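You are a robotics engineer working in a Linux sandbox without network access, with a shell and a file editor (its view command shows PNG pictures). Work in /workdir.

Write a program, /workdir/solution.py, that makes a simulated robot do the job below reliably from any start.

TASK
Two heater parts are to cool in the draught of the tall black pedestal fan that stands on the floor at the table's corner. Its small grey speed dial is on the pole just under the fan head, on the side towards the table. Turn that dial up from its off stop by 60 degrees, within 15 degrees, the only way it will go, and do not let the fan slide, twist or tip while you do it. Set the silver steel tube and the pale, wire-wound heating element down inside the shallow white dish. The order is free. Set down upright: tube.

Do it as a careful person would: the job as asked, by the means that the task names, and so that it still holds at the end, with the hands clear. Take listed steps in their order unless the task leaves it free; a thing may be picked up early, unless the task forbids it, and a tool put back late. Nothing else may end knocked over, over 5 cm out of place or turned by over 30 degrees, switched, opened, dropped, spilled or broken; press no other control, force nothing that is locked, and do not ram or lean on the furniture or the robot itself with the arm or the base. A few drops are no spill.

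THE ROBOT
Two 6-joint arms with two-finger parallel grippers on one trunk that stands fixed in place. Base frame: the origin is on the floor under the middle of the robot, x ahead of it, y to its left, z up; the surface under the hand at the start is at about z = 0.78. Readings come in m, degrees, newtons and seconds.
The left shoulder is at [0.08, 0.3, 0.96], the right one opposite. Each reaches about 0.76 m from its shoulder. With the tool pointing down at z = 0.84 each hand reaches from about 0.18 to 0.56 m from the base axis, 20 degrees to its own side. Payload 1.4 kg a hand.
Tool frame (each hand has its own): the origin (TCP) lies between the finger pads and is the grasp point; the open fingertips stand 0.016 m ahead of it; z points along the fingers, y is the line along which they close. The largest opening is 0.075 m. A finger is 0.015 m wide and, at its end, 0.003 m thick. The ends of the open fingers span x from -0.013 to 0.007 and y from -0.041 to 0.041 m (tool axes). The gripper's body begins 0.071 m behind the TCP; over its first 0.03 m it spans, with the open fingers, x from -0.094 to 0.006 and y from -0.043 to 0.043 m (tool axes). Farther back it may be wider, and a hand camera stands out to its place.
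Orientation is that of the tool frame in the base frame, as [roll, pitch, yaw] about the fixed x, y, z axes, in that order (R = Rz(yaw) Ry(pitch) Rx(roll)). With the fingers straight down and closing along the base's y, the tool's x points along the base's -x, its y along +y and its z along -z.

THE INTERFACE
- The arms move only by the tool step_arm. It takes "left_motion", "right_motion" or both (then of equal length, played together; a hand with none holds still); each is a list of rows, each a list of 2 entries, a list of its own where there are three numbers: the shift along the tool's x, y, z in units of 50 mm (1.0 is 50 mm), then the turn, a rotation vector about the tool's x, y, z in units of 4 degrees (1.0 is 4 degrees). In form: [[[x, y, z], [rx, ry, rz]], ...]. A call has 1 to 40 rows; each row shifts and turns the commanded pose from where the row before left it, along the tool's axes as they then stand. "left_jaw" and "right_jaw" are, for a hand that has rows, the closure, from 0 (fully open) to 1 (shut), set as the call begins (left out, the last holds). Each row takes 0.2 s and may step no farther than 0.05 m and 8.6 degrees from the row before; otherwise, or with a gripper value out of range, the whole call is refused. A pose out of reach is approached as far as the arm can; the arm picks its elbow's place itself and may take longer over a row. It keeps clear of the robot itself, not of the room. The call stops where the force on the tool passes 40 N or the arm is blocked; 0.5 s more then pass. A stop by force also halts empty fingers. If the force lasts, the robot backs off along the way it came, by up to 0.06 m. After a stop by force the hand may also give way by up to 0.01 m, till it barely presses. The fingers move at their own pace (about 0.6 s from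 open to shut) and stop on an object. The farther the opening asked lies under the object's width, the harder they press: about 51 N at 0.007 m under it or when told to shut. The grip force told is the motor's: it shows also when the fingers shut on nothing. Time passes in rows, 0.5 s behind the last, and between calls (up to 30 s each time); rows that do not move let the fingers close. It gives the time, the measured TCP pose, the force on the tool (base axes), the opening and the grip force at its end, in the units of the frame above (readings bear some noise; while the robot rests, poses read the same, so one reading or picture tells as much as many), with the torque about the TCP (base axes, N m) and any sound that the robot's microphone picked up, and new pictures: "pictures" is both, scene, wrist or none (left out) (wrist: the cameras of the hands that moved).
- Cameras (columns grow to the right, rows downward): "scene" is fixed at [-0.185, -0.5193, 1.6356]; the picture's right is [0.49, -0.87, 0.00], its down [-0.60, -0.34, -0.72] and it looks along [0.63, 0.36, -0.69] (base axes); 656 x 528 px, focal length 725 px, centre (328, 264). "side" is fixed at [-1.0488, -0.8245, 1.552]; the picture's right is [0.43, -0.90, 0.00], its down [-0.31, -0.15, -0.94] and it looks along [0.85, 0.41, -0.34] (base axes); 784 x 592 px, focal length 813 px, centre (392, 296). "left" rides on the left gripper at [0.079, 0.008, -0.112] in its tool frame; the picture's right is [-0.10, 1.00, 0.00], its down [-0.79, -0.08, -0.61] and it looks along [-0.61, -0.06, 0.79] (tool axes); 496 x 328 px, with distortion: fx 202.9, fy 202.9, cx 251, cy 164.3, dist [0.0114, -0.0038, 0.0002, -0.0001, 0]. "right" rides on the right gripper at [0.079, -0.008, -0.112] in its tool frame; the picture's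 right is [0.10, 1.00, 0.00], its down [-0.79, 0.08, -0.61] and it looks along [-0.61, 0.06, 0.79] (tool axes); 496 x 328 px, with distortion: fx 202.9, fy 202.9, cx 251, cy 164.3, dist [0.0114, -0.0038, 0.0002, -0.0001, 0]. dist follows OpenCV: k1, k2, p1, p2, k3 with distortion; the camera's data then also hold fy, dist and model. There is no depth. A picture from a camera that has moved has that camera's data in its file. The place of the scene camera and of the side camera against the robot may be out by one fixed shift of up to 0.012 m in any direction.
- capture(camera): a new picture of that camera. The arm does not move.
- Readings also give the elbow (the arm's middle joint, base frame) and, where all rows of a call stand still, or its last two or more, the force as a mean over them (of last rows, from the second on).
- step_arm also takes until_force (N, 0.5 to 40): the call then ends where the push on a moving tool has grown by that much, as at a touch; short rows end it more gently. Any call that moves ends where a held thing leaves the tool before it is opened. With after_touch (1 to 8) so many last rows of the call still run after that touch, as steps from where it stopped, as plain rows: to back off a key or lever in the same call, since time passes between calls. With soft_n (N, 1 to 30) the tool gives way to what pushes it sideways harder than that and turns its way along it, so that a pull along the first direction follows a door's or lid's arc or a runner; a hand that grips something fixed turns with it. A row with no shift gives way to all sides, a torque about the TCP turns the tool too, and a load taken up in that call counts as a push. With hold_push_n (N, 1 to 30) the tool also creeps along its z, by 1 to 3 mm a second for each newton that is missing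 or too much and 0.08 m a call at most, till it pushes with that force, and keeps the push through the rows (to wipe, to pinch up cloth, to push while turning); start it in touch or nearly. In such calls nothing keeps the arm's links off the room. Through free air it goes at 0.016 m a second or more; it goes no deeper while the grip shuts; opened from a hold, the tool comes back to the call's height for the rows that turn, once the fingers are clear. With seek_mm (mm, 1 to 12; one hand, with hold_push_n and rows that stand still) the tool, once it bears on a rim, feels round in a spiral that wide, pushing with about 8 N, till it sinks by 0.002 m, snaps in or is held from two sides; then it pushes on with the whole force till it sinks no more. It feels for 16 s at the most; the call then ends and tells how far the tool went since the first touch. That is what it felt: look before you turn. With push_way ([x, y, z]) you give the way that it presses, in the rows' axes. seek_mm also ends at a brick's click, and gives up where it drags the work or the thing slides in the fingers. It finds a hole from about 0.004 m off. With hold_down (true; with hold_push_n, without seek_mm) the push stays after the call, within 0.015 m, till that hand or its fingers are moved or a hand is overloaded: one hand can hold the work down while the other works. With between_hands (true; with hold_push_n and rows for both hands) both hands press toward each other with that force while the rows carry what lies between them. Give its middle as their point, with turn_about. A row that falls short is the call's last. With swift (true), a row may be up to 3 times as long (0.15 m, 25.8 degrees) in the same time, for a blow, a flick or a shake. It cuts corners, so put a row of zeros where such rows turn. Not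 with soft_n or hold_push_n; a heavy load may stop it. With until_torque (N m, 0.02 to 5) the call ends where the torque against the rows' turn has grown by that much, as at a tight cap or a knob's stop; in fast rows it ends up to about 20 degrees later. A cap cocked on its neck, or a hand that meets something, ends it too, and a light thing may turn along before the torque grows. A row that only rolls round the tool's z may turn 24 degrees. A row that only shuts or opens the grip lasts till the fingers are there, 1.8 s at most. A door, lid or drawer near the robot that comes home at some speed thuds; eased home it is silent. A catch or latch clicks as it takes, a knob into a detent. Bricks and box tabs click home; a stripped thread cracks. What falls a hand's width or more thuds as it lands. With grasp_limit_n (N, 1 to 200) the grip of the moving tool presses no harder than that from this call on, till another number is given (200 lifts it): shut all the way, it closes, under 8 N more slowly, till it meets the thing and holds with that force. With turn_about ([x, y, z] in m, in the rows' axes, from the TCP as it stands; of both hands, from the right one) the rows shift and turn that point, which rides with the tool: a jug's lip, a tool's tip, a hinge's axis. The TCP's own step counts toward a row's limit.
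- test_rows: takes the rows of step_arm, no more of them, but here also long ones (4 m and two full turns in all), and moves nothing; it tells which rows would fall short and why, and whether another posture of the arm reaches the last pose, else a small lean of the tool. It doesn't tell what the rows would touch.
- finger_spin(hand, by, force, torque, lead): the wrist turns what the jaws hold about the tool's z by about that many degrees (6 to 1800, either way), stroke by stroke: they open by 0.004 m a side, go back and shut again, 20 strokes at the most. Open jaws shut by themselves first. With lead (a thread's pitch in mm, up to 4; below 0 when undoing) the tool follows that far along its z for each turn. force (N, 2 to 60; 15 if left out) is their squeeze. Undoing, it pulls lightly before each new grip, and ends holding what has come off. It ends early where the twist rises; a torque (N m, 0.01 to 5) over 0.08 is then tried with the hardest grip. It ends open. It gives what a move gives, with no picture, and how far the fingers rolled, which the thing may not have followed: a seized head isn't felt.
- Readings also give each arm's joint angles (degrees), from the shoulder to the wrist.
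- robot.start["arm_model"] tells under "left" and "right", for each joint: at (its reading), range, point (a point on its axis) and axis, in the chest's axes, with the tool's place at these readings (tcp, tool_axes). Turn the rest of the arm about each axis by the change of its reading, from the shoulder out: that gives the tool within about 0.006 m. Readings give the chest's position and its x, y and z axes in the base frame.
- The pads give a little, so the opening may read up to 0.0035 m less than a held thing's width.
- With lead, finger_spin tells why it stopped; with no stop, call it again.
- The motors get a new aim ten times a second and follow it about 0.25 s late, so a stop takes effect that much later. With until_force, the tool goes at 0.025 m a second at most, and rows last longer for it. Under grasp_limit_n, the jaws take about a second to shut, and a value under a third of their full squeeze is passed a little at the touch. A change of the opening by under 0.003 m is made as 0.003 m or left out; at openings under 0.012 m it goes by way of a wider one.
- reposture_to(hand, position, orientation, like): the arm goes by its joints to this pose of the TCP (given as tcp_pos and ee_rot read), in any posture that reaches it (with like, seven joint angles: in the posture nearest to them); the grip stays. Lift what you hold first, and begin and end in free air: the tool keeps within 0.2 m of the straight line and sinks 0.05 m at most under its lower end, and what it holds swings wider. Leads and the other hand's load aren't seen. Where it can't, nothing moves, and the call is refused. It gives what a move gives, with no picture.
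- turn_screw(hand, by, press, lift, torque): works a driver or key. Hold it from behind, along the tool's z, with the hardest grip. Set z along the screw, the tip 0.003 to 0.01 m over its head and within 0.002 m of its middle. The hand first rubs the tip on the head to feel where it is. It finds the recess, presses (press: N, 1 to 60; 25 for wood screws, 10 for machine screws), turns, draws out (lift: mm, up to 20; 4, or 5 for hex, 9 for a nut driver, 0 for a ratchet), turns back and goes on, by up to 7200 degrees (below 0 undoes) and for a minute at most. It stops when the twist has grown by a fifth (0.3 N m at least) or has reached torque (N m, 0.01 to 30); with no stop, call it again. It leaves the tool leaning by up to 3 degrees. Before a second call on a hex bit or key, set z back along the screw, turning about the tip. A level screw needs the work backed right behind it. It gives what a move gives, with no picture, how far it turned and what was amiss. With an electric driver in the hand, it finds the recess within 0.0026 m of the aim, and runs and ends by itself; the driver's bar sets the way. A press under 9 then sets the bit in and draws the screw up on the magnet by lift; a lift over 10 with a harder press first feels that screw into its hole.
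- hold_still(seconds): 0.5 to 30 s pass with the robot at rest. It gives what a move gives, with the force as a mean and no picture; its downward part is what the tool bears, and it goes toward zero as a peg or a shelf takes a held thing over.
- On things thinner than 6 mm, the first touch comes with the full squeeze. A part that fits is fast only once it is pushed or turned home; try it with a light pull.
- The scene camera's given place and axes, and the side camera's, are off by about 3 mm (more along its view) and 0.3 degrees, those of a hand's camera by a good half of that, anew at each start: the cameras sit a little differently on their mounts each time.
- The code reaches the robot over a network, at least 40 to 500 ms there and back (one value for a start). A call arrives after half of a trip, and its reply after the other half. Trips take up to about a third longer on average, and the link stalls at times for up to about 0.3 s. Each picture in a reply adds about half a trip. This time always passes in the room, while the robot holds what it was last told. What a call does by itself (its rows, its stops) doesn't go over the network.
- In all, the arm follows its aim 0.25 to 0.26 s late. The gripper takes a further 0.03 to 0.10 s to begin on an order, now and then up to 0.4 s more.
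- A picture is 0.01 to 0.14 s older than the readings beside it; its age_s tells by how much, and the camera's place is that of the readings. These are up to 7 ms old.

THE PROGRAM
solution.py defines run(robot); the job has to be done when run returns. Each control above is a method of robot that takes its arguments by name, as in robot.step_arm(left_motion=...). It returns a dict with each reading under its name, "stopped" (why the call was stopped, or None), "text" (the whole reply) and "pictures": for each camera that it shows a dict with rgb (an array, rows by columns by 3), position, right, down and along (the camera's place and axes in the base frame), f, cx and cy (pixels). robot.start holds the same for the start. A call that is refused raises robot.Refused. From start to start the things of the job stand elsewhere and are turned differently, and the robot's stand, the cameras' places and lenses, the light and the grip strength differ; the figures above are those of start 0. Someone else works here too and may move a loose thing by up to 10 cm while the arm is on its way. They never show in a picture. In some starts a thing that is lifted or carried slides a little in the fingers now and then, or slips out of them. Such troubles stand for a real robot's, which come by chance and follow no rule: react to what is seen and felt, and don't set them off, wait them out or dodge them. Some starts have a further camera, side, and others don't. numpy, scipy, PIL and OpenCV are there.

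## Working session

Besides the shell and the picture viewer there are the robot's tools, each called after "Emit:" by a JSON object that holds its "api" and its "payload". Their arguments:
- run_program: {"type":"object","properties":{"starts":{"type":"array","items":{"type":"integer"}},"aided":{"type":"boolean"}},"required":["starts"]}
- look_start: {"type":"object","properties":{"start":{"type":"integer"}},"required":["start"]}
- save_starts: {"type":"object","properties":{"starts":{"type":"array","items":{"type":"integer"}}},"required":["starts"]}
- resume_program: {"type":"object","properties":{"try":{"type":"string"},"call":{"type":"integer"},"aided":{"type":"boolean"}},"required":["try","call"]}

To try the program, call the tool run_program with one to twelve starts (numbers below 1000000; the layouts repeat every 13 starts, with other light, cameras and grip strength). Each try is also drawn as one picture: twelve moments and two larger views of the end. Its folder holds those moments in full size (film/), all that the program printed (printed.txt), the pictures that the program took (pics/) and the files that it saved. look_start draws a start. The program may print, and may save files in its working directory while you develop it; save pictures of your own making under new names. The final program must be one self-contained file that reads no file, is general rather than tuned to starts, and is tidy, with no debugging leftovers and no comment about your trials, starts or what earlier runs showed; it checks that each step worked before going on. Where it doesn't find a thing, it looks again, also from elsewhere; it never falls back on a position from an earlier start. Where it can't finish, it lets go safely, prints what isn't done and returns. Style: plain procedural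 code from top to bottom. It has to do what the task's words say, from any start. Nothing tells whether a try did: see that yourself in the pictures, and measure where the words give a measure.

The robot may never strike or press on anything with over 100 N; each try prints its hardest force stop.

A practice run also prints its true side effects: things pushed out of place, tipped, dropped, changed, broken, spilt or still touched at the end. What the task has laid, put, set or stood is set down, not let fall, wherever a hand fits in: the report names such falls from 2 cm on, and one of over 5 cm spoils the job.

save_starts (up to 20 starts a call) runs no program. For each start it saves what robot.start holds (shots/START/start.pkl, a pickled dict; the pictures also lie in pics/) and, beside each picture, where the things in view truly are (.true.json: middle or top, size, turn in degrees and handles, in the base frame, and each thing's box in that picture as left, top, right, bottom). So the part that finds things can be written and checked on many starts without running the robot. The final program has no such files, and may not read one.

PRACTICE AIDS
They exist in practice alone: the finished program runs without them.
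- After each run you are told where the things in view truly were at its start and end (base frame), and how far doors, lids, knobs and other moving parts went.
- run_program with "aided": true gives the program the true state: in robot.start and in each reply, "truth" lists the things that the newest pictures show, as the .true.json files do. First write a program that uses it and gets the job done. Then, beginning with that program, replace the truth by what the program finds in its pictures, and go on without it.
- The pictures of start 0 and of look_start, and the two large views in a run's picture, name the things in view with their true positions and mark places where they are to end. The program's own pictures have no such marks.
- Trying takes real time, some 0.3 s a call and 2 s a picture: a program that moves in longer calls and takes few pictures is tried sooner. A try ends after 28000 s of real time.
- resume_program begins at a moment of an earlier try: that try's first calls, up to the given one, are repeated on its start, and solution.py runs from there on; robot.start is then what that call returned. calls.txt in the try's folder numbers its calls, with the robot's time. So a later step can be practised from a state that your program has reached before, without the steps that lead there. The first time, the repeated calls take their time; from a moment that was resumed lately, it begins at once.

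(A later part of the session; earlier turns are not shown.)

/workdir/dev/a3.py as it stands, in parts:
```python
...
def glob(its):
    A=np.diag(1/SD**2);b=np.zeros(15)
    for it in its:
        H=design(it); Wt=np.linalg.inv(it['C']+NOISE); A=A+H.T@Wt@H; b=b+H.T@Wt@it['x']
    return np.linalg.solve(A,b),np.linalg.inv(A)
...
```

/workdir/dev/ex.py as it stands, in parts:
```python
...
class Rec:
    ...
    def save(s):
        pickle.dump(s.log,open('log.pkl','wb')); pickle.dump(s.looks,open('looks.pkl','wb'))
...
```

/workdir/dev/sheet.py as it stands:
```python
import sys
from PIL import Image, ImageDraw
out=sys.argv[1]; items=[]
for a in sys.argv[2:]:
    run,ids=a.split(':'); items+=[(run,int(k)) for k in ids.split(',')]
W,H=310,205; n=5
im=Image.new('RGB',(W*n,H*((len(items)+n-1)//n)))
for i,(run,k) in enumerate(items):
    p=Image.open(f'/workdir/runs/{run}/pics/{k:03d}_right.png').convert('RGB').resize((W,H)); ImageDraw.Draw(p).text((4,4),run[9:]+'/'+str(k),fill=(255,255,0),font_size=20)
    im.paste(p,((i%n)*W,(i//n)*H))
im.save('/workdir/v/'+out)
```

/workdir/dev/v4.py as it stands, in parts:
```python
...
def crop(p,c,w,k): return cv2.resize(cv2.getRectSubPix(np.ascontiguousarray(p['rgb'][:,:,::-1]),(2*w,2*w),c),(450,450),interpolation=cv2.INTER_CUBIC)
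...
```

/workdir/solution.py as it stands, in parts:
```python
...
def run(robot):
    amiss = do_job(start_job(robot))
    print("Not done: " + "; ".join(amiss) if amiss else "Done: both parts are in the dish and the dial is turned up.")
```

Emit:
{"api": "run_program", "payload": {"starts": [117,118,119,120,121,122,123,124,125,126,127,128]}}

```text
start 117: the program ran to its end; ended at 271 s after 104 calls; force stops 0; side effects: none; picture: runs/053_start117/film.png
truly, at the start (base frame, m): second line fan speed dial middle [0.623, 0.11, 0.955], turned to 0.0 degrees (shut 0.0, open 180.0); returned heating element middle [0.329, -0.287, 0.795], turned 2.0 degrees; counting dish top [0.539, -0.433, 0.784], turned 97.0 degrees; sample heater tube middle [0.292, -0.361, 0.827], turned 96.0 degrees; counting dish middle [0.539, -0.433, 0.797], turned 97.0 degrees
truly, at the end (base frame, m): second line fan speed dial middle [0.623, 0.11, 0.955], turned to 60.1 degrees (shut 0.0, open 180.0); returned heating element middle [0.539, -0.402, 0.799], turned 7.0 degrees; counting dish top [0.539, -0.433, 0.784], turned 97.0 degrees; sample heater tube middle [0.566, -0.47, 0.831], turned 178.0 degrees; counting dish middle [0.539, -0.433, 0.797], turned 97.0 degrees
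truly, parts that move: second line fan speed dial turns from 0 (shut) to 180 (open) degrees: 0 at the start, 0 to 61.4 on the way, 60.1 at the end; second line fan rotor turns from 0 (shut) to 360 (open) degrees: -0 at the start, -0 to 124136 on the way, 124136 at the end; second line fan head turns from -12 (shut) to 16 (open) degrees: 0.1 at the start, 0.1 to 0.6 on the way, 0.6 at the end
Done: both parts are in the dish and the dial is turned up.

start 118: the program ran to its end; ended at 466 s after 153 calls; force stops 0; side effects: none; picture: runs/053_start118/film.png
truly, at the start (base frame, m): second line fan speed dial middle [0.573, 0.01, 0.955], turned to 0.0 degrees (shut 0.0, open 180.0); returned heating element middle [0.319, -0.424, 0.795], turned 7.0 degrees; counting dish top [0.752, -0.483, 0.784], turned 166.0 degrees; sample heater tube middle [0.421, -0.545, 0.827], turned -158.0 degrees; counting dish middle [0.752, -0.483, 0.797], turned 166.0 degrees
truly, at the end (base frame, m): second line fan speed dial middle [0.573, 0.01, 0.955], turned to 84.3 degrees (shut 0.0, open 180.0); returned heating element middle [0.733, -0.502, 0.799], turned 159.0 degrees; counting dish top [0.752, -0.483, 0.784], turned 166.0 degrees; sample heater tube middle [0.75, -0.448, 0.831], turned -80.0 degrees; counting dish middle [0.752, -0.483, 0.797], turned 166.0 degrees
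truly, parts that move: second line fan speed dial turns from 0 (shut) to 180 (open) degrees: 0 at the start, 0 to 84.3 on the way, 84.3 at the end; second line fan rotor turns from 0 (shut) to 360 (open) degrees: -0 at the start, -0 to 242688 on the way, 242688 at the end; second line fan head turns from -12 (shut) to 16 (open) degrees: 0.1 at the start, 0.1 to 0.9 on the way, 0.9 at the end
Done: both parts are in the dish and the dial is turned up.

start 119: the program ran to its end; ended at 287 s after 99 calls; force stops 0; side effects: none; picture: runs/053_start119/film.png
truly, at the start (base frame, m): second line fan speed dial middle [0.573, 0.11, 0.955], turned to 0.0 degrees (shut 0.0, open 180.0); returned heating element middle [0.354, -0.353, 0.795], turned 135.0 degrees; counting dish top [0.599, -0.406, 0.784], turned -97.0 degrees; sample heater tube middle [0.459, -0.402, 0.827], turned -125.0 degrees; counting dish middle [0.599, -0.406, 0.797], turned -97.0 degrees
truly, at the end (base frame, m): second line fan speed dial middle [0.573, 0.11, 0.955], turned to 60.0 degrees (shut 0.0, open 180.0); returned heating element middle [0.598, -0.433, 0.799], turned -160.0 degrees; counting dish top [0.599, -0.406, 0.784], turned -97.0 degrees; sample heater tube middle [0.588, -0.365, 0.831], turned 144.0 degrees; counting dish middle [0.599, -0.406, 0.797], turned -97.0 degrees; second line fan rotor middle [0.651, -0.024, 1.167], turned to 218144.5 degrees (shut 0.0, open 360.0); second line fan head middle [0.641, -0.008, 1.167], turned to 0.9 degrees (shut -12.0, open 16.0)
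truly, parts that move: second line fan speed dial turns from 0 (shut) to 180 (open) degrees: 0 at the start, 0 to 60 on the way, 60 at the end; second line fan rotor turns from 0 (shut) to 360 (open) degrees: -0 at the start, -0 to 218144 on the way, 218144 at the end; second line fan head turns from -12 (shut) to 16 (open) degrees: 0.1 at the start, 0.1 to 0.9 on the way, 0.9 at the end
Done: both parts are in the dish and the dial is turned up.

start 120: the program ran to its end; ended at 280 s after 108 calls; force stops 0; side effects: none; picture: runs/053_start120/film.png
truly, at the start (base frame, m): second line fan speed dial middle [0.623, 0.16, 0.955], turned to 0.0 degrees (shut 0.0, open 180.0); returned heating element middle [0.313, -0.29, 0.795], turned -155.0 degrees; counting dish top [0.57, -0.314, 0.784], turned 52.0 degrees; sample heater tube middle [0.41, -0.373, 0.827], turned -169.0 degrees; counting dish middle [0.57, -0.314, 0.797], turned 52.0 degrees
truly, at the end (base frame, m): second line fan speed dial middle [0.623, 0.16, 0.955], turned to 60.1 degrees (shut 0.0, open 180.0); returned heating element middle [0.553, -0.311, 0.799], turned 68.0 degrees; counting dish top [0.57, -0.314, 0.784], turned 52.0 degrees; sample heater tube middle [0.629, -0.292, 0.831], turned -82.0 degrees; counting dish middle [0.57, -0.314, 0.797], turned 52.0 degrees
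truly, parts that move: second line fan speed dial turns from 0 (shut) to 180 (open) degrees: 0 at the start, 0 to 61.4 on the way, 60.1 at the end; second line fan rotor turns from 0 (shut) to 360 (open) degrees: -0 at the start, -0 to 132674 on the way, 132674 at the end; second line fan head turns from -12 (shut) to 16 (open) degrees: 0.1 at the start, 0.1 to 0.7 on the way, 0.7 at the end
Done: both parts are in the dish and the dial is turned up.

start 121: the program ran to its end; ended at 259 s after 102 calls; force stops 0; side effects: none; picture: runs/053_start121/film.png
truly, at the start (base frame, m): second line fan speed dial middle [0.623, 0.06, 0.955], turned to 0.0 degrees (shut 0.0, open 180.0); returned heating element middle [0.613, -0.339, 0.795], turned -10.0 degrees; counting dish top [0.672, -0.492, 0.784], turned -92.0 degrees; sample heater tube middle [0.441, -0.475, 0.827], turned 76.0 degrees; counting dish middle [0.672, -0.492, 0.797], turned -92.0 degrees
truly, at the end (base frame, m): second line fan speed dial middle [0.623, 0.06, 0.955], turned to 60.0 degrees (shut 0.0, open 180.0); returned heating element middle [0.68, -0.464, 0.799], turned -1.0 degrees; counting dish top [0.672, -0.492, 0.784], turned -92.0 degrees; sample heater tube middle [0.658, -0.535, 0.831], turned 119.0 degrees; counting dish middle [0.672, -0.492, 0.797], turned -92.0 degrees
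truly, parts that move: second line fan speed dial turns from 0 (shut) to 180 (open) degrees: 0 at the start, 0 to 60.1 on the way, 60 at the end; second line fan rotor turns from 0 (shut) to 360 (open) degrees: -0 at the start, -0 to 127890 on the way, 127890 at the end; second line fan head turns from -12 (shut) to 16 (open) degrees: 0.1 at the start, 0.1 to 0.6 on the way, 0.6 at the end
Done: both parts are in the dish and the dial is turned up.

start 122: the program ran to its end; ended at 386 s after 137 calls; force stops 0; side effects: none; picture: runs/053_start122/film.png
truly, at the start (base frame, m): second line fan speed dial middle [0.773, 0.31, 0.955], turned to 0.0 degrees (shut 0.0, open 180.0); returned heating element middle [0.595, -0.252, 0.795], turned 42.0 degrees; counting dish top [0.755, -0.187, 0.784], turned -105.0 degrees; sample heater tube middle [0.451, -0.307, 0.827], turned -74.0 degrees; counting dish middle [0.755, -0.187, 0.797], turned -105.0 degrees
truly, at the end (base frame, m): second line fan speed dial middle [0.773, 0.31, 0.955], turned to 59.9 degrees (shut 0.0, open 180.0); returned heating element middle [0.747, -0.218, 0.799], turned -8.0 degrees; counting dish top [0.755, -0.187, 0.784], turned -105.0 degrees; sample heater tube middle [0.747, -0.149, 0.831], turned -6.0 degrees; counting dish middle [0.755, -0.187, 0.797], turned -105.0 degrees
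truly, parts that move: second line fan speed dial turns from 0 (shut) to 180 (open) degrees: 0 at the start, 0 to 61.5 on the way, 59.9 at the end; second line fan head turns from -12 (shut) to 16 (open) degrees: 0.1 at the start, 0.1 to 0.8 on the way, 0.8 at the end; second line fan rotor turns from 0 (shut) to 360 (open) degrees: -0 at the start, -0 to 171656 on the way, 171656 at the end
Done: both parts are in the dish and the dial is turned up.

start 123: the program ran to its end; ended at 322 s after 114 calls; force stops 0; side effects: none; picture: runs/053_start123/film.png
truly, at the start (base frame, m): second line fan speed dial middle [0.624, -0.469, 0.955], turned to 0.0 degrees (shut 0.0, open 180.0); returned heating element middle [0.189, -0.627, 0.795], turned 18.0 degrees; counting dish top [0.339, -0.817, 0.784], turned -134.0 degrees; sample heater tube middle [0.134, -0.554, 0.827], turned -130.0 degrees; counting dish middle [0.339, -0.817, 0.797], turned -134.0 degrees
truly, at the end (base frame, m): second line fan speed dial middle [0.624, -0.469, 0.955], turned to 59.9 degrees (shut 0.0, open 180.0); returned heating element middle [0.315, -0.843, 0.799], turned 135.0 degrees; counting dish top [0.339, -0.817, 0.784], turned -134.0 degrees; sample heater tube middle [0.366, -0.773, 0.831], turned -142.0 degrees; counting dish middle [0.339, -0.817, 0.797], turned -134.0 degrees
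truly, parts that move: second line fan speed dial turns from 0 (shut) to 180 (open) degrees: 0 at the start, 0 to 59.9 on the way, 59.9 at the end; second line fan rotor turns from 0 (shut) to 360 (open) degrees: -0 at the start, -0 to 187496 on the way, 187496 at the end; second line fan head turns from -12 (shut) to 16 (open) degrees: 0.1 at the start, 0.1 to 0.8 on the way, 0.8 at the end
Done: both parts are in the dish and the dial is turned up.

start 124: the program ran to its end; ended at 259 s after 99 calls; force stops 0; side effects: none; picture: runs/053_start124/film.png
truly, at the start (base frame, m): second line fan speed dial middle [0.723, 0.16, 0.955], turned to 0.0 degrees (shut 0.0, open 180.0); returned heating element middle [0.564, -0.289, 0.795], turned 65.0 degrees; counting dish top [0.752, -0.4, 0.784], turned 34.0 degrees; sample heater tube middle [0.477, -0.392, 0.827], turned -32.0 degrees; counting dish middle [0.752, -0.4, 0.797], turned 34.0 degrees
truly, at the end (base frame, m): second line fan speed dial middle [0.723, 0.16, 0.955], turned to 59.9 degrees (shut 0.0, open 180.0); returned heating element middle [0.738, -0.409, 0.799], turned -12.0 degrees; counting dish top [0.752, -0.4, 0.784], turned 34.0 degrees; sample heater tube middle [0.781, -0.353, 0.831], turned 19.0 degrees; counting dish middle [0.752, -0.4, 0.797], turned 34.0 degrees
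truly, parts that move: second line fan speed dial turns from 0 (shut) to 180 (open) degrees: 0 at the start, 0 to 59.9 on the way, 59.9 at the end; second line fan rotor turns from 0 (shut) to 360 (open) degrees: -0 at the start, -0 to 122774 on the way, 122774 at the end; second line fan head turns from -12 (shut) to 16 (open) degrees: 0.1 at the start, 0.1 to 0.6 on the way, 0.6 at the end
Done: both parts are in the dish and the dial is turned up.

start 125: the program ran to its end; ended at 293 s after 104 calls; force stops 0; side effects: none; picture: runs/053_start125/film.png
truly, at the start (base frame, m): second line fan speed dial middle [0.673, 0.16, 0.955], turned to 0.0 degrees (shut 0.0, open 180.0); returned heating element middle [0.357, -0.251, 0.795], turned -175.0 degrees; counting dish top [0.61, -0.414, 0.784], turned 179.0 degrees; sample heater tube middle [0.386, -0.435, 0.827], turned -140.0 degrees; counting dish middle [0.61, -0.414, 0.797], turned 179.0 degrees
truly, at the end (base frame, m): second line fan speed dial middle [0.673, 0.16, 0.955], turned to 60.2 degrees (shut 0.0, open 180.0); returned heating element middle [0.598, -0.429, 0.799], turned -163.0 degrees; counting dish top [0.61, -0.414, 0.784], turned 179.0 degrees; sample heater tube middle [0.563, -0.383, 0.831], turned -105.0 degrees; counting dish middle [0.61, -0.414, 0.797], turned 179.0 degrees
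truly, parts that move: second line fan speed dial turns from 0 (shut) to 180 (open) degrees: 0 at the start, 0 to 60.8 on the way, 60.2 at the end; second line fan rotor turns from 0 (shut) to 360 (open) degrees: -0 at the start, -0 to 157012 on the way, 157012 at the end; second line fan head turns from -12 (shut) to 16 (open) degrees: 0.1 at the start, 0.1 to 0.8 on the way, 0.8 at the end
Done: both parts are in the dish and the dial is turned up.

start 126: the program ran to its end; ended at 274 s after 102 calls; force stops 0; side effects: none; picture: runs/053_start126/film.png
truly, at the start (base frame, m): second line fan speed dial middle [0.623, 0.06, 0.955], turned to 0.0 degrees (shut 0.0, open 180.0); returned heating element middle [0.436, -0.337, 0.795], turned 13.0 degrees; counting dish top [0.619, -0.423, 0.784], turned -120.0 degrees; sample heater tube middle [0.472, -0.46, 0.827], turned 127.0 degrees; counting dish middle [0.619, -0.423, 0.797], turned -120.0 degrees
truly, at the end (base frame, m): second line fan speed dial middle [0.623, 0.06, 0.955], turned to 59.9 degrees (shut 0.0, open 180.0); returned heating element middle [0.607, -0.447, 0.799], turned -30.0 degrees; counting dish top [0.619, -0.423, 0.784], turned -120.0 degrees; sample heater tube middle [0.626, -0.377, 0.831], turned 122.0 degrees; counting dish middle [0.619, -0.423, 0.797], turned -120.0 degrees
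truly, parts that move: second line fan speed dial turns from 0 (shut) to 180 (open) degrees: 0 at the start, 0 to 59.9 on the way, 59.9 at the end; second line fan rotor turns from 0 (shut) to 360 (open) degrees: -0 at the start, -0 to 193642 on the way, 193642 at the end; second line fan head turns from -12 (shut) to 16 (open) degrees: 0.1 at the start, 0.1 to 0.8 on the way, 0.8 at the end
Done: both parts are in the dish and the dial is turned up.

start 127: the program ran to its end; ended at 276 s after 105 calls; force stops 0; side effects: none; picture: runs/053_start127/film.png
truly, at the start (base frame, m): second line fan speed dial middle [0.623, 0.16, 0.955], turned to 0.0 degrees (shut 0.0, open 180.0); returned heating element middle [0.348, -0.253, 0.795], turned 82.0 degrees; counting dish top [0.553, -0.425, 0.784], turned 8.0 degrees; sample heater tube middle [0.517, -0.268, 0.827], turned -56.0 degrees; counting dish middle [0.553, -0.425, 0.797], turned 8.0 degrees
truly, at the end (base frame, m): second line fan speed dial middle [0.623, 0.16, 0.955], turned to 60.0 degrees (shut 0.0, open 180.0); returned heating element middle [0.577, -0.423, 0.799], turned -35.0 degrees; counting dish top [0.553, -0.425, 0.784], turned 8.0 degrees; sample heater tube middle [0.517, -0.458, 0.831], turned -172.0 degrees; counting dish middle [0.553, -0.425, 0.797], turned 8.0 degrees
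truly, parts that move: second line fan speed dial turns from 0 (shut) to 180 (open) degrees: 0 at the start, 0 to 60 on the way, 60 at the end; second line fan rotor turns from 0 (shut) to 360 (open) degrees: -0 at the start, -0 to 136181 on the way, 136181 at the end; second line fan head turns from -12 (shut) to 16 (open) degrees: 0.1 at the start, 0.1 to 0.7 on the way, 0.7 at the end
Done: both parts are in the dish and the dial is turned up.

start 128: the program ran to its end; ended at 368 s after 115 calls; force stops 0; side effects: none; picture: runs/053_start128/film.png
truly, at the start (base frame, m): second line fan speed dial middle [0.623, 0.06, 0.955], turned to 0.0 degrees (shut 0.0, open 180.0); returned heating element middle [0.436, -0.466, 0.795], turned 31.0 degrees; counting dish top [0.655, -0.44, 0.784], turned 7.0 degrees; sample heater tube middle [0.315, -0.493, 0.827], turned 134.0 degrees; counting dish middle [0.655, -0.44, 0.797], turned 7.0 degrees
truly, at the end (base frame, m): second line fan speed dial middle [0.623, 0.06, 0.955], turned to 59.9 degrees (shut 0.0, open 180.0); returned heating element middle [0.651, -0.456, 0.799], turned -15.0 degrees; counting dish top [0.655, -0.44, 0.784], turned 7.0 degrees; sample heater tube middle [0.708, -0.407, 0.831], turned -145.0 degrees; counting dish middle [0.655, -0.44, 0.797], turned 7.0 degrees
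truly, parts that move: second line fan speed dial turns from 0 (shut) to 180 (open) degrees: 0 at the start, 0 to 59.9 on the way, 59.9 at the end; second line fan rotor turns from 0 (shut) to 360 (open) degrees: -0 at the start, -0 to 162210 on the way, 162210 at the end; second line fan head turns from -12 (shut) to 16 (open) degrees: 0.1 at the start, 0.1 to 0.8 on the way, 0.8 at the end
Done: both parts are in the dish and the dial is turned up.
```

```bash
cd /workdir; cmp solution.py final_053.py && echo same; ls runs/053_start118/pics | grep png | tr '\n' ' '; echo; awk '{printf "%s:%s ", $1,$2}' runs/053_start118/calls.txt; python - <<'E'
import glob,re,subprocess
ids=[int(re.findall(r'(\d+)_right',f)[0]) for f in sorted(glob.glob('runs/053_start118/pics/*_right.png'))]
print(ids)
subprocess.run(['python','dev/sheet.py','s118.png','053_start118:'+','.join(map(str,ids[-20:]))])
E
```

```text
same
000_left.png 000_right.png 000_scene.png 000_side.png 003_left.png 006_right.png 006_scene.png 011_right.png 013_right.png 019_right.png 019_scene.png 022_right.png 022_scene.png 033_right.png 033_scene.png 039_right.png 039_scene.png 044_right.png 046_right.png 054_right.png 054_scene.png 057_right.png 057_scene.png 059_right.png 063_right.png 066_right.png 070_right.png 072_right.png 077_right.png 077_scene.png 079_right.png 079_scene.png 089_right.png 089_scene.png 094_right.png 094_scene.png 097_right.png 100_right.png 104_right.png 104_scene.png 106_right.png 106_scene.png 115_right.png 115_scene.png 120_right.png 120_scene.png 124_right.png 127_right.png 129_right.png 131_right.png 168_right.png 170_right.png 172_right.png 177_right.png 177_scene.png 
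1:15.3 2:16.2 3:51.4 4:52.3 5:77.4 6:83.0 7:84.0 8:86.7 9:87.6 10:90.3 11:93.8 12:96.5 13:97.5 14:103.2 15:104.1 16:107.4 17:108.9 18:110.5 19:112.0 20:113.5 21:115.0 22:116.5 23:117.4 24:118.3 25:121.0 26:123.8 27:125.3 28:128.6 29:129.5 30:137.8 31:145.3 32:146.2 33:149.7 34:150.6 35:154.1 36:157.8 37:161.2 38:163.1 39:169.2 40:170.1 41:180.7 42:181.6 43:188.4 44:189.3 45:190.9 46:196.9 47:197.8 48:199.5 49:202.5 50:203.4 51:219.3 52:223.7 53:224.7 54:229.4 55:230.3 56:235.8 57:239.3 58:242.0 59:242.9 60:250.3 61:251.2 62:255.8 63:257.3 64:258.8 65:260.4 66:261.9 67:263.5 68:265.1 69:266.0 70:266.9 71:271.0 72:273.7 73:275.3 74:280.1 75:281.1 76:285.9 77:292.8 78:293.7 79:296.3 80:297.3 81:299.9 82:303.4 83:306.1 84:307.1 85:313.0 86:313.9 87:318.5 88:320.0 89:321.6 90:323.1 91:324.6 92:326.1 93:327.8 94:328.7 95:329.6 96:334.1 97:336.8 98:338.4 99:342.7 100:343.6 101:347.6 102:354.6 103:361.3 104:362.2 105:368.8 106:369.7 107:372.3 108:373.3 109:375.7 110:376.6 111:379.2 112:380.3 113:381.4 114:382.6 115:383.7 116:384.8 117:386.0 118:387.0 119:388.5 120:391.4 121:392.7 122:394.1 123:396.4 124:397.5 125:398.6 126:399.8 127:400.9 128:402.0 129:403.1 130:404.0 131:405.5 132:408.5 133:411.0 134:412.2 135:413.3 136:414.4 137:415.5 138:416.7 139:418.4 140:421.3 141:426.7 142:429.0 143:430.7 144:431.6 145:436.4 146:437.3 147:441.6 148:442.5 149:445.3 150:453.2 151:457.7 152:458.6 153:465.9 [0, 6, 11, 13, 19, 22, 33, 39, 44, 46, 54, 57, 59, 63, 66, 70, 72, 77, 79, 89, 94, 97, 100, 104, 106, 115, 120, 124, 127, 129, 131, 168, 170, 172, 177]
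```

View /workdir/v/s118.png

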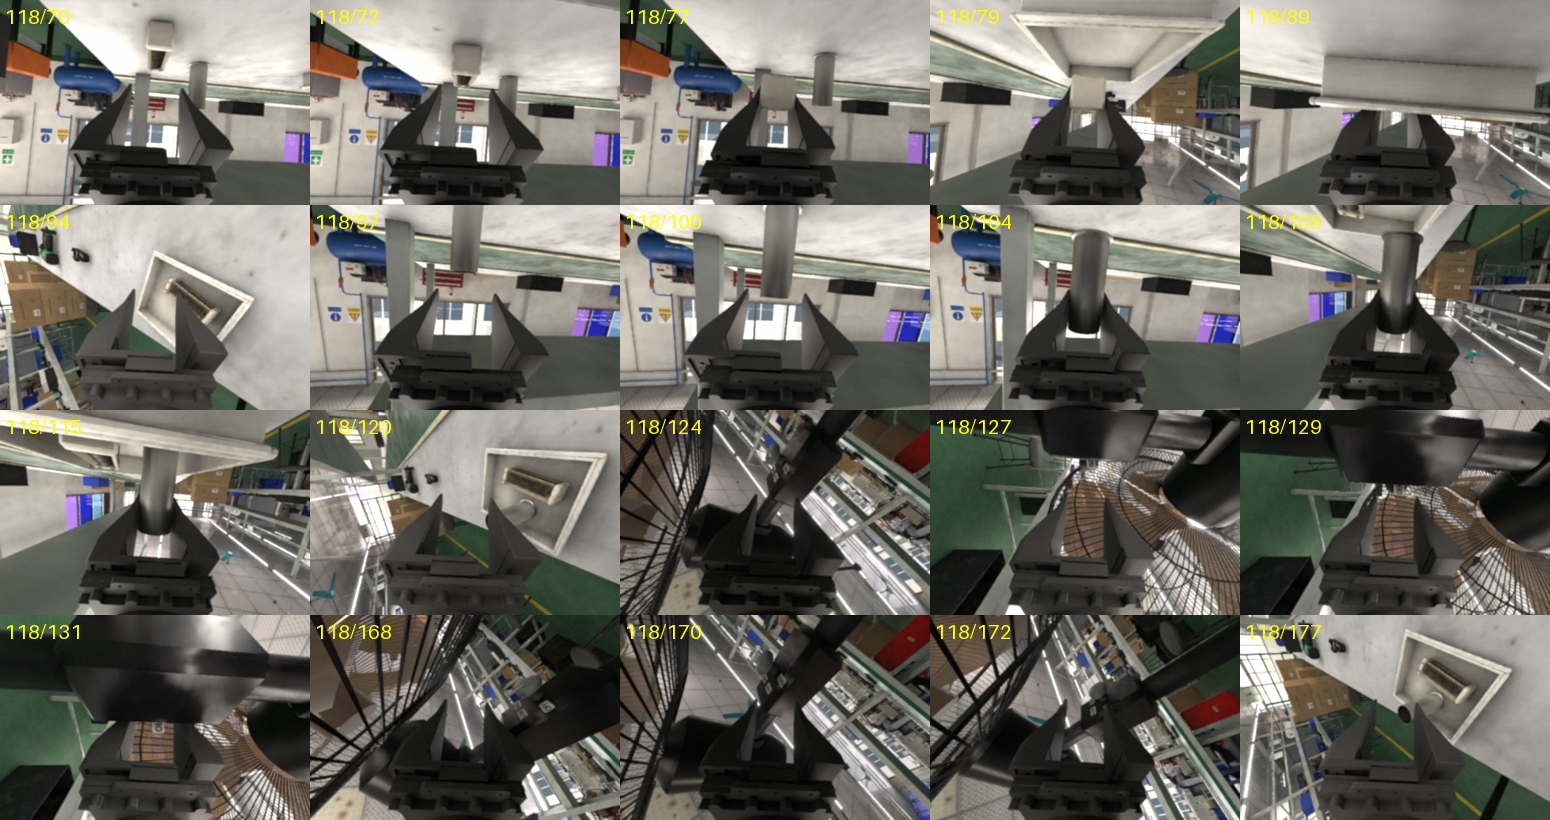

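```bash
cd /workdir; cat > dev/zz.py <<'E'
from PIL import Image, ImageDraw
import numpy as np
items=[(124,(773-620,470-410)),(168,(517-310,688-615)),(170,(765-620,662-615)),(172,(1095-930,692-615))]
im=Image.new('RGB',(4*380,380+2*250))
g=lambda p: Image.fromarray((255*(np.array(p)/255)**0.6).astype('uint8'))
for i,(k,(u,v)) in enumerate(items):
    p=g(Image.open(f'/workdir/runs/053_start118/pics/{k:03d}_right.png').convert('RGB'))
    u*=1.6;v*=1.6
    c=p.crop((int(u-45),int(v-40),int(u+45),int(v+50))).resize((380,380),Image.BICUBIC)
    ImageDraw.Draw(c).text((4,4),str(k),fill=(255,255,0),font_size=20)
    im.paste(c,((i%4)*380,(i//4)*380))
for i,k in enumerate((127,129,131)):
    im.paste(g(Image.open(f'/workdir/runs/053_start118/pics/{k:03d}_right.png').convert('RGB')),(i*500,385))
im.crop((0,0,1520,715)).save('/workdir/v/s118z.png')
E
python dev/zz.py; sed -n '/^def send/,/^def photograph/p' dev/main.py
```

```text
def send(job, hand, poses, opening=None, until_click=False, **options):
    """Command these poses, one a row unless a step is too long for that; to stop at a click, only two rows a call.
    Returns why the arm stopped, or None."""
    poses = np.concatenate([job["command"][hand][None], poses])
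    metres, degrees = apart(poses[:-1], poses[1:])
    parts = np.maximum(metres / 0.048, degrees / 8.3).astype(int) + 1
    poses = np.concatenate([between(a, b, np.arange(1, n + 1) / n) for a, b, n in zip(poses, poses[1:], parts)])
    if opening is not None:
        options[hand + "_jaw"] = float(np.clip(1 - opening / FULL_OPENING, 0, 1))
    for batch in np.array_split(poses, np.ceil(len(poses) / (2 if until_click else 40))):
        steps = inverse(np.concatenate([job["command"][hand][None], batch[:-1]])) @ batch
        rows = np.stack([steps[:, :3, 3] / 0.05, np.degrees(rotvec(steps[:, :3, :3])) / 4], 1).tolist()
        try:
            job["reply"] = reply = job["robot"].step_arm(**{hand + "_motion": rows}, **options)
        except job["robot"].Refused:
            return "refused"
        job["clicked"] |= "click" in str(reply.get("heard"))
        lost = reply["stopped"] or "out of reach" in reply["text"] or apart(batch[-1], read_pose(reply, hand))[0] > 0.05
        job["command"][hand] = read_pose(reply, hand) if lost else batch[-1]
        if lost:
            debug("lost", job=job, hand=hand)
            return reply["stopped"] or "fell short"
        if until_click and job["clicked"]:
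            return "click"
    return None


def dead_band(hand, q):
    """How far each joint trails its command, in degrees: friction grows with the lever that a joint bears."""
    upper, fore, wrist, tool = (f[:2, 3] for f in link_frames(hand, q))
    levers = np.linalg.norm(tool - np.array([upper, fore, wrist]), axis=1)
    return np.r_[0.2, [0, 0.25, 0.3] + levers * [1.35, 0.6, 1.6], 0.3, 0.25]


def follow(job, hand, poses, speed=0.1, **options):
    """Lead the tool through these true poses, with a soft start and stop and with friction made up for."""
    q = np.vstack([joints_read(job, hand), reading_joints(job["belief"][0], hand, poses)])
    path = link_frames(hand, q)[3]
    metres, degrees = apart(path[:-1], path[1:])
    way = np.r_[0, np.cumsum(np.maximum(metres, degrees * max(0.003, speed / 30)) + 1e-9)]
    count = int(np.ceil(way[-1] / (speed * 0.2))) + 2
    ramp = np.minimum(np.minimum(np.arange(count), np.arange(count)[::-1]) + 0.7, 2)
    q = np.stack([np.interp(np.r_[0, np.cumsum(ramp)] / ramp.sum() * way[-1], way, c) for c in q.T], -1)
    lean, aims = job["lean"][hand], []
    sag = solve_joints(hand, job["command"][hand]) - q[0] - lean * dead_band(hand, q[0])
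    for before, after in zip(q, q[1:]):
        lean = np.clip(lean + (after - before) / 0.15, -1, 1)
        aims.append(after + sag + lean * dead_band(hand, after))
    job["lean"][hand] = lean
    return send(job, hand, link_frames(hand, np.clip(aims, JOINT_LOW + 3, JOINT_HIGH))[3], **options)


def glide(job, hand, goal, speed=0.08, **options):
    return follow(job, hand, between(tool_pose(job, hand), goal, np.linspace(0.1, 1, 10)), speed, **options)


def settle(job, hand, goal, within=0.002, tries=3):
    """Lead the soft arm on until it has come to the goal; ease off if it is held up. Returns the distance that is left."""
    for _ in range(tries):
        metres, degrees = apart(tool_pose(job, hand), goal)
        if (metres < within and degrees < 1.5) or glide(job, hand, goal, 0.04):
            break
        short = (goal - tool_pose(job, hand))[:3, 3]
        if np.linalg.norm(short) > 0.009 + 0.15 * metres:
            send(job, hand, shift(-short) @ job["command"][hand][None])
            break
    return apart(tool_pose(job, hand), goal)[0]


def set_jaws(job, hand, opening, rows=3, **options):
    return send(job, hand, np.array([job["command"][hand]] * rows), opening, **options)


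def travel(job, hand, goal, room=0.015, speed=0.18, **options):
    """Go to a pose round the obstacles. Returns whether the arm got there."""
    start, end = solve_joints(hand, np.array([tool_pose(job, hand), goal]))
    path = plan_joint_path(hand, start, end, opening_of(job, hand), surroundings(job, hand, room), load_of(job, 0.025))
    return path is not None and not follow(job, hand, path, speed, **options)


def rise(job, hand):
    """Take the hand up and back in a straight line, just far enough to have room."""
    now = tool_pose(job, hand)
    back, up = combos(np.arange(0, 0.101, 0.02), np.arange(0, 0.161, 0.02))
    offsets = up[:, None] * Z + back[:, None] * unit((arm_base(hand) - now[:3, 3]) * [1, 1, 0])
    free = leeway(job, hand, shift(np.linspace(0, offsets, 7)) @ now, opening_of(job, hand))[0]
    worth = np.minimum(free[-1], 0.035) + 5 * np.minimum(free.min(0) - min(free[0, 0], 0.01), 0) - 0.05 * up - 0.08 * back
    if np.argmax(worth) > 0:
        glide(job, hand, shift(offsets[np.argmax(worth)]) @ now)


def withdraw(job, hand):
    """Take the hand away from its work, to a place with room near where it began."""
    homes = shift(np.stack(combos([0, -0.05], [0, 0.06, -0.06], [0.05]), -1)) @ read_pose(job["robot"].start, hand)
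    rise(job, hand)
    free = leeway(job, hand, homes, opening_of(job, hand))[0]
    if free.max() > 0.04:
        travel(job, hand, homes[np.argmax(free)])


# ---------------------------------------------------------------- looking


def photograph(job, hand, pictures="wrist"):
```

View /workdir/v/s118z.png

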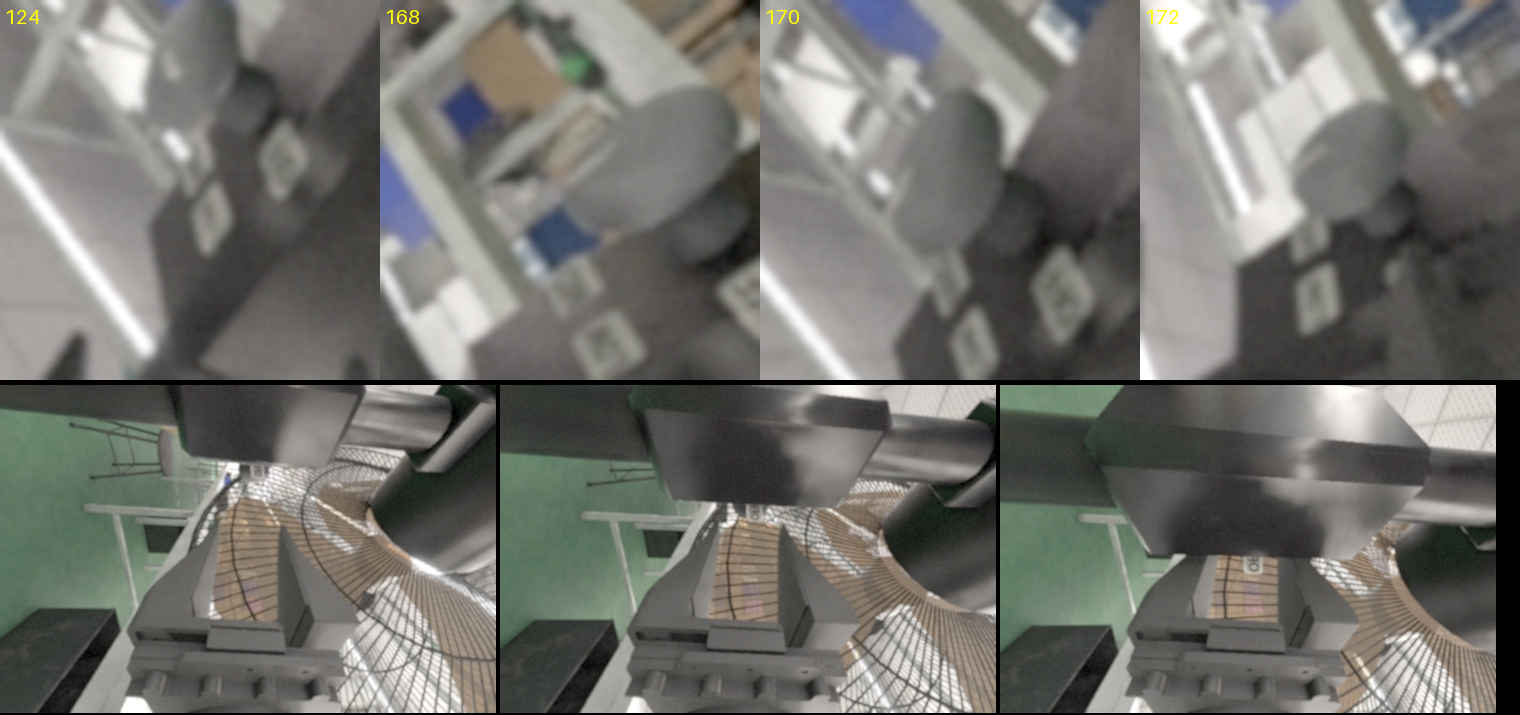

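```bash
cd /workdir; cat > solution.py <<'E'
def run(robot):
    r=robot.start
    print({k:r[k] for k in r if k.startswith('right') and 'elbow' not in k or k in('t','stopped','heard')})
E
head -3 runs/053_start118/calls.txt
```

```text
1 15.3 s step_arm
2 16.2 s step_arm
3 51.4 s step_arm
```

Emit:
{"api": "resume_program", "payload": {"try": "053_start118", "call": 112}}

```text
start 118: the program ran to its end; ended at 380 s after 0 calls; force stops 0; side effects: fan second speed is still touched; picture: runs/054_start118/film.png
truly, at the start (base frame, m): second line fan speed dial middle [0.573, 0.01, 0.955], turned to 0.0 degrees (shut 0.0, open 180.0); returned heating element middle [0.319, -0.424, 0.795], turned 7.0 degrees; counting dish top [0.752, -0.483, 0.784], turned 166.0 degrees; sample heater tube middle [0.421, -0.545, 0.827], turned -158.0 degrees; counting dish middle [0.752, -0.483, 0.797], turned 166.0 degrees
truly, at the end (base frame, m): second line fan speed dial middle [0.573, 0.01, 0.955], turned to 2.2 degrees (shut 0.0, open 180.0); returned heating element middle [0.733, -0.502, 0.799], turned 159.0 degrees; counting dish top [0.752, -0.483, 0.784], turned 166.0 degrees; sample heater tube middle [0.75, -0.448, 0.831], turned -80.0 degrees; second line fan head middle [0.641, -0.107, 1.169], turned to 0.1 degrees (shut -12.0, open 16.0); second line fan rotor middle [0.65, -0.123, 1.17], turned to -0.0 degrees (shut 0.0, open 360.0)
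truly, parts that move: second line fan speed dial turns from 0 (shut) to 180 (open) degrees: 0 at the start, 0 to 2.2 on the way, 2.2 at the end; second line fan rotor turns from 0 (shut) to 360 (open) degrees: -0 at the start, -0 to -0 on the way, -0 at the end; second line fan head turns from -12 (shut) to 16 (open) degrees: 0.1 at the start, 0.1 to 0.1 on the way, 0.1 at the end
{'stopped': None, 't': 380.3, 'right_tcp_pos': [0.5789, 0.0028, 0.9589], 'right_ee_rot': [88.6, -3.2, 102.5], 'right_contact_force': [7.9, 4.9, -4.2], 'right_ft_torque': [0.06, -0.1, -0.12], 'right_width': 0.027, 'right_finger_force': 50.4, 'right_joint angles': [31.5, 43.7, 0.0, 112.8, -68.0, 109.1, 92.7], "right joints allow a turn about the tool's z of": [20.0, -210.0]}
```

Emit:
{"api": "resume_program", "payload": {"try": "053_start118", "call": 121}}

```text
start 118: the program ran to its end; ended at 393 s after 0 calls; force stops 0; side effects: none; picture: runs/055_start118/film.png
truly, at the start (base frame, m): second line fan speed dial middle [0.573, 0.01, 0.955], turned to 0.0 degrees (shut 0.0, open 180.0); returned heating element middle [0.319, -0.424, 0.795], turned 7.0 degrees; counting dish top [0.752, -0.483, 0.784], turned 166.0 degrees; sample heater tube middle [0.421, -0.545, 0.827], turned -158.0 degrees; counting dish middle [0.752, -0.483, 0.797], turned 166.0 degrees
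truly, at the end (base frame, m): returned heating element middle [0.733, -0.502, 0.799], turned 159.0 degrees; counting dish top [0.752, -0.483, 0.784], turned 166.0 degrees; sample heater tube middle [0.75, -0.448, 0.831], turned -80.0 degrees; second line fan head middle [0.641, -0.107, 1.169], turned to 0.2 degrees (shut -12.0, open 16.0); second line fan rotor middle [0.65, -0.123, 1.169], turned to -0.0 degrees (shut 0.0, open 360.0)
truly, parts that move: second line fan speed dial turns from 0 (shut) to 180 (open) degrees: 0 at the start, 0 to 0 on the way, 0 at the end; second line fan head turns from -12 (shut) to 16 (open) degrees: 0.1 at the start, 0.1 to 0.2 on the way, 0.2 at the end; second line fan rotor turns from 0 (shut) to 360 (open) degrees: -0 at the start, -0 to -0 on the way, -0 at the end
{'stopped': None, 't': 392.7, 'right_tcp_pos': [0.5777, 0.0045, 0.9611], 'right_ee_rot': [86.2, -4.0, 103.0], 'right_contact_force': [-3.3, -2.5, 1.9], 'right_ft_torque': [0.06, -0.06, 0.03], 'right_width': 0.044, 'right_finger_force': 0.2, 'right_joint angles': [31.6, 45.1, 0.0, 112.6, -71.7, 108.8, 92.7], "right joints allow a turn about the tool's z of": [20.0, -210.0]}
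```

Emit:
{"api": "resume_program", "payload": {"try": "053_start118", "call": 132}}

```text
start 118: the program ran to its end; ended at 409 s after 0 calls; force stops 0; side effects: none; picture: runs/056_start118/film.png
truly, at the start (base frame, m): second line fan speed dial middle [0.573, 0.01, 0.955], turned to 0.0 degrees (shut 0.0, open 180.0); returned heating element middle [0.319, -0.424, 0.795], turned 7.0 degrees; counting dish top [0.752, -0.483, 0.784], turned 166.0 degrees; sample heater tube middle [0.421, -0.545, 0.827], turned -158.0 degrees; counting dish middle [0.752, -0.483, 0.797], turned 166.0 degrees
truly, at the end (base frame, m): returned heating element middle [0.733, -0.502, 0.799], turned 159.0 degrees; counting dish top [0.752, -0.483, 0.784], turned 166.0 degrees; sample heater tube middle [0.75, -0.448, 0.831], turned -80.0 degrees; second line fan head middle [0.641, -0.107, 1.169], turned to 0.4 degrees (shut -12.0, open 16.0); second line fan rotor middle [0.65, -0.124, 1.168], turned to 36273.2 degrees (shut 0.0, open 360.0)
truly, parts that move: second line fan speed dial turns from 0 (shut) to 180 (open) degrees: 0 at the start, 0 to 43 on the way, 43 at the end; second line fan head turns from -12 (shut) to 16 (open) degrees: 0.2 at the start, 0.2 to 0.4 on the way, 0.4 at the end; second line fan rotor turns from 0 (shut) to 360 (open) degrees: -0 at the start, -0 to 36273.2 on the way, 36273.2 at the end
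{'stopped': None, 't': 408.5, 'right_tcp_pos': [0.5771, 0.0044, 0.9578], 'right_ee_rot': [86.4, -3.9, 103.2], 'right_contact_force': [-3.4, -2.5, 2.7], 'right_ft_torque': [-0.06, 0.08, -0.01], 'right_width': 0.0445, 'right_finger_force': 0.2, 'right_joint angles': [31.5, 45.5, 0.0, 112.8, -72.0, 108.5, 92.7], "right joints allow a turn about the tool's z of": [20.0, -210.0]}
```

Emit:
{"api": "resume_program", "payload": {"try": "053_start118", "call": 138}}

```text
start 118: the program ran to its end; ended at 417 s after 0 calls; force stops 0; side effects: fan second speed is still touched; picture: runs/057_start118/film.png
truly, at the start (base frame, m): second line fan speed dial middle [0.573, 0.01, 0.955], turned to 0.0 degrees (shut 0.0, open 180.0); returned heating element middle [0.319, -0.424, 0.795], turned 7.0 degrees; counting dish top [0.752, -0.483, 0.784], turned 166.0 degrees; sample heater tube middle [0.421, -0.545, 0.827], turned -158.0 degrees; counting dish middle [0.752, -0.483, 0.797], turned 166.0 degrees
truly, at the end (base frame, m): returned heating element middle [0.733, -0.502, 0.799], turned 159.0 degrees; counting dish top [0.752, -0.483, 0.784], turned 166.0 degrees; sample heater tube middle [0.75, -0.448, 0.831], turned -80.0 degrees; second line fan head middle [0.641, -0.107, 1.168], turned to 0.5 degrees (shut -12.0, open 16.0); second line fan rotor middle [0.65, -0.124, 1.168], turned to 70015.7 degrees (shut 0.0, open 360.0)
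truly, parts that move: second line fan speed dial turns from 0 (shut) to 180 (open) degrees: 0 at the start, 0 to 0 on the way, 0 at the end; second line fan head turns from -12 (shut) to 16 (open) degrees: 0.4 at the start, 0.4 to 0.5 on the way, 0.5 at the end; second line fan rotor turns from 0 (shut) to 360 (open) degrees: 35902 at the start, 35902 to 70015.7 on the way, 70015.7 at the end
{'stopped': None, 't': 416.7, 'right_tcp_pos': [0.5788, 0.0042, 0.9589], 'right_ee_rot': [103.1, 1.2, 102.7], 'right_contact_force': [0.9, 0.1, -3.4], 'right_ft_torque': [0.04, -0.15, 0.04], 'right_width': 0.0272, 'right_finger_force': 48.7, 'right_joint angles': [31.4, 34.4, 0.0, 109.5, -40.0, 108.5, 93.3], "right joints allow a turn about the tool's z of": [20.0, -210.0], 'heard': 'click'}
```

Emit:
{"api": "resume_program", "payload": {"try": "053_start118", "call": 139}}

```text
start 118: the program ran to its end; ended at 418 s after 0 calls; force stops 0; side effects: none; picture: runs/058_start118/film.png
truly, at the start (base frame, m): second line fan speed dial middle [0.573, 0.01, 0.955], turned to 0.0 degrees (shut 0.0, open 180.0); returned heating element middle [0.319, -0.424, 0.795], turned 7.0 degrees; counting dish top [0.752, -0.483, 0.784], turned 166.0 degrees; sample heater tube middle [0.421, -0.545, 0.827], turned -158.0 degrees; counting dish middle [0.752, -0.483, 0.797], turned 166.0 degrees
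truly, at the end (base frame, m): returned heating element middle [0.733, -0.502, 0.799], turned 159.0 degrees; counting dish top [0.752, -0.483, 0.784], turned 166.0 degrees; sample heater tube middle [0.75, -0.448, 0.831], turned -80.0 degrees; second line fan head middle [0.641, -0.108, 1.168], turned to 0.5 degrees (shut -12.0, open 16.0); second line fan rotor middle [0.65, -0.124, 1.168], turned to 77069.5 degrees (shut 0.0, open 360.0)
truly, parts that move: second line fan speed dial turns from 0 (shut) to 180 (open) degrees: 0 at the start, 0 to 0 on the way, 0 at the end; second line fan head turns from -12 (shut) to 16 (open) degrees: 0.5 at the start, 0.5 to 0.5 on the way, 0.5 at the end; second line fan rotor turns from 0 (shut) to 360 (open) degrees: 69644.5 at the start, 69644.5 to 77069.5 on the way, 77069.5 at the end
{'stopped': None, 't': 418.4, 'right_tcp_pos': [0.5784, 0.0042, 0.9592], 'right_ee_rot': [103.1, 1.1, 102.7], 'right_contact_force': [1.3, 0.2, -3.2], 'right_mean force': [1.64, 0.62, -3.02], 'right_ft_torque': [-0.04, -0.03, 0.06], 'right_width': 0.0442, 'right_finger_force': 0.1, 'right_joint angles': [31.4, 34.4, 0.0, 109.5, -40.0, 108.5, 93.4], "right joints allow a turn about the tool's z of": [20.0, -210.0]}
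```

Emit:
{"api": "resume_program", "payload": {"try": "053_start118", "call": 140}}

```text
start 118: the program ran to its end; ended at 421 s after 0 calls; force stops 0; side effects: none; picture: runs/059_start118/film.png
truly, at the start (base frame, m): second line fan speed dial middle [0.573, 0.01, 0.955], turned to 0.0 degrees (shut 0.0, open 180.0); returned heating element middle [0.319, -0.424, 0.795], turned 7.0 degrees; counting dish top [0.752, -0.483, 0.784], turned 166.0 degrees; sample heater tube middle [0.421, -0.545, 0.827], turned -158.0 degrees; counting dish middle [0.752, -0.483, 0.797], turned 166.0 degrees
truly, at the end (base frame, m): second line fan speed dial middle [0.573, 0.01, 0.955], turned to 60.4 degrees (shut 0.0, open 180.0); returned heating element middle [0.733, -0.502, 0.799], turned 159.0 degrees; counting dish top [0.752, -0.483, 0.784], turned 166.0 degrees; sample heater tube middle [0.75, -0.448, 0.831], turned -80.0 degrees; second line fan head middle [0.641, -0.108, 1.168], turned to 0.6 degrees (shut -12.0, open 16.0); second line fan rotor middle [0.65, -0.124, 1.168], turned to 89073.2 degrees (shut 0.0, open 360.0)
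truly, parts that move: second line fan speed dial turns from 0 (shut) to 180 (open) degrees: 0 at the start, 0 to 60.4 on the way, 60.4 at the end; second line fan head turns from -12 (shut) to 16 (open) degrees: 0.5 at the start, 0.5 to 0.6 on the way, 0.6 at the end; second line fan rotor turns from 0 (shut) to 360 (open) degrees: 69644.5 at the start, 69644.5 to 89073.2 on the way, 89073.2 at the end
{'stopped': None, 't': 421.3, 'right_tcp_pos': [0.5102, -0.0327, 0.9818], 'right_ee_rot': [101.4, 0.5, 102.2], 'right_contact_force': [5.2, 3.3, -3.1], 'right_ft_torque': [-0.05, -0.06, -0.04], 'right_width': 0.0442, 'right_finger_force': 0.2, 'right_joint angles': [32.4, 18.8, 0.0, 130.2, -47.0, 109.9, 93.7], "right joints allow a turn about the tool's z of": [20.0, -210.0]}
```

Emit:
{"api": "resume_program", "payload": {"try": "053_start118", "call": 119}}

```text
start 118: the program ran to its end; ended at 389 s after 0 calls; force stops 0; side effects: none; picture: runs/060_start118/film.png
truly, at the start (base frame, m): second line fan speed dial middle [0.573, 0.01, 0.955], turned to 0.0 degrees (shut 0.0, open 180.0); returned heating element middle [0.319, -0.424, 0.795], turned 7.0 degrees; counting dish top [0.752, -0.483, 0.784], turned 166.0 degrees; sample heater tube middle [0.421, -0.545, 0.827], turned -158.0 degrees; counting dish middle [0.752, -0.483, 0.797], turned 166.0 degrees
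truly, at the end (base frame, m): returned heating element middle [0.733, -0.502, 0.799], turned 159.0 degrees; counting dish top [0.752, -0.483, 0.784], turned 166.0 degrees; sample heater tube middle [0.75, -0.448, 0.831], turned -80.0 degrees; second line fan head middle [0.641, -0.107, 1.169], turned to 0.2 degrees (shut -12.0, open 16.0); second line fan rotor middle [0.65, -0.123, 1.169], turned to -0.0 degrees (shut 0.0, open 360.0)
truly, parts that move: second line fan speed dial turns from 0 (shut) to 180 (open) degrees: 0 at the start, 0 to 0 on the way, 0 at the end; second line fan head turns from -12 (shut) to 16 (open) degrees: 0.1 at the start, 0.1 to 0.2 on the way, 0.2 at the end; second line fan rotor turns from 0 (shut) to 360 (open) degrees: -0 at the start, -0 to -0 on the way, -0 at the end
{'stopped': None, 't': 388.5, 'right_tcp_pos': [0.5787, 0.0034, 0.9577], 'right_ee_rot': [107.2, 2.4, 102.5], 'right_contact_force': [2.6, 1.1, -3.6], 'right_mean force': [2.88, 1.35, -3.39], 'right_ft_torque': [0.0, -0.06, 0.01], 'right_width': 0.044, 'right_finger_force': 0.1, 'right_joint angles': [31.5, 33.0, 0.0, 107.2, -32.1, 108.8, 93.6], "right joints allow a turn about the tool's z of": [20.0, -210.0]}
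```

```bash
cd /workdir; cp solution.py dev/solution_peek.py; cp final_046.py solution.py; ls runs | tail -8
```

```text
053_start128
054_start118
055_start118
056_start118
057_start118
058_start118
059_start118
060_start118
```

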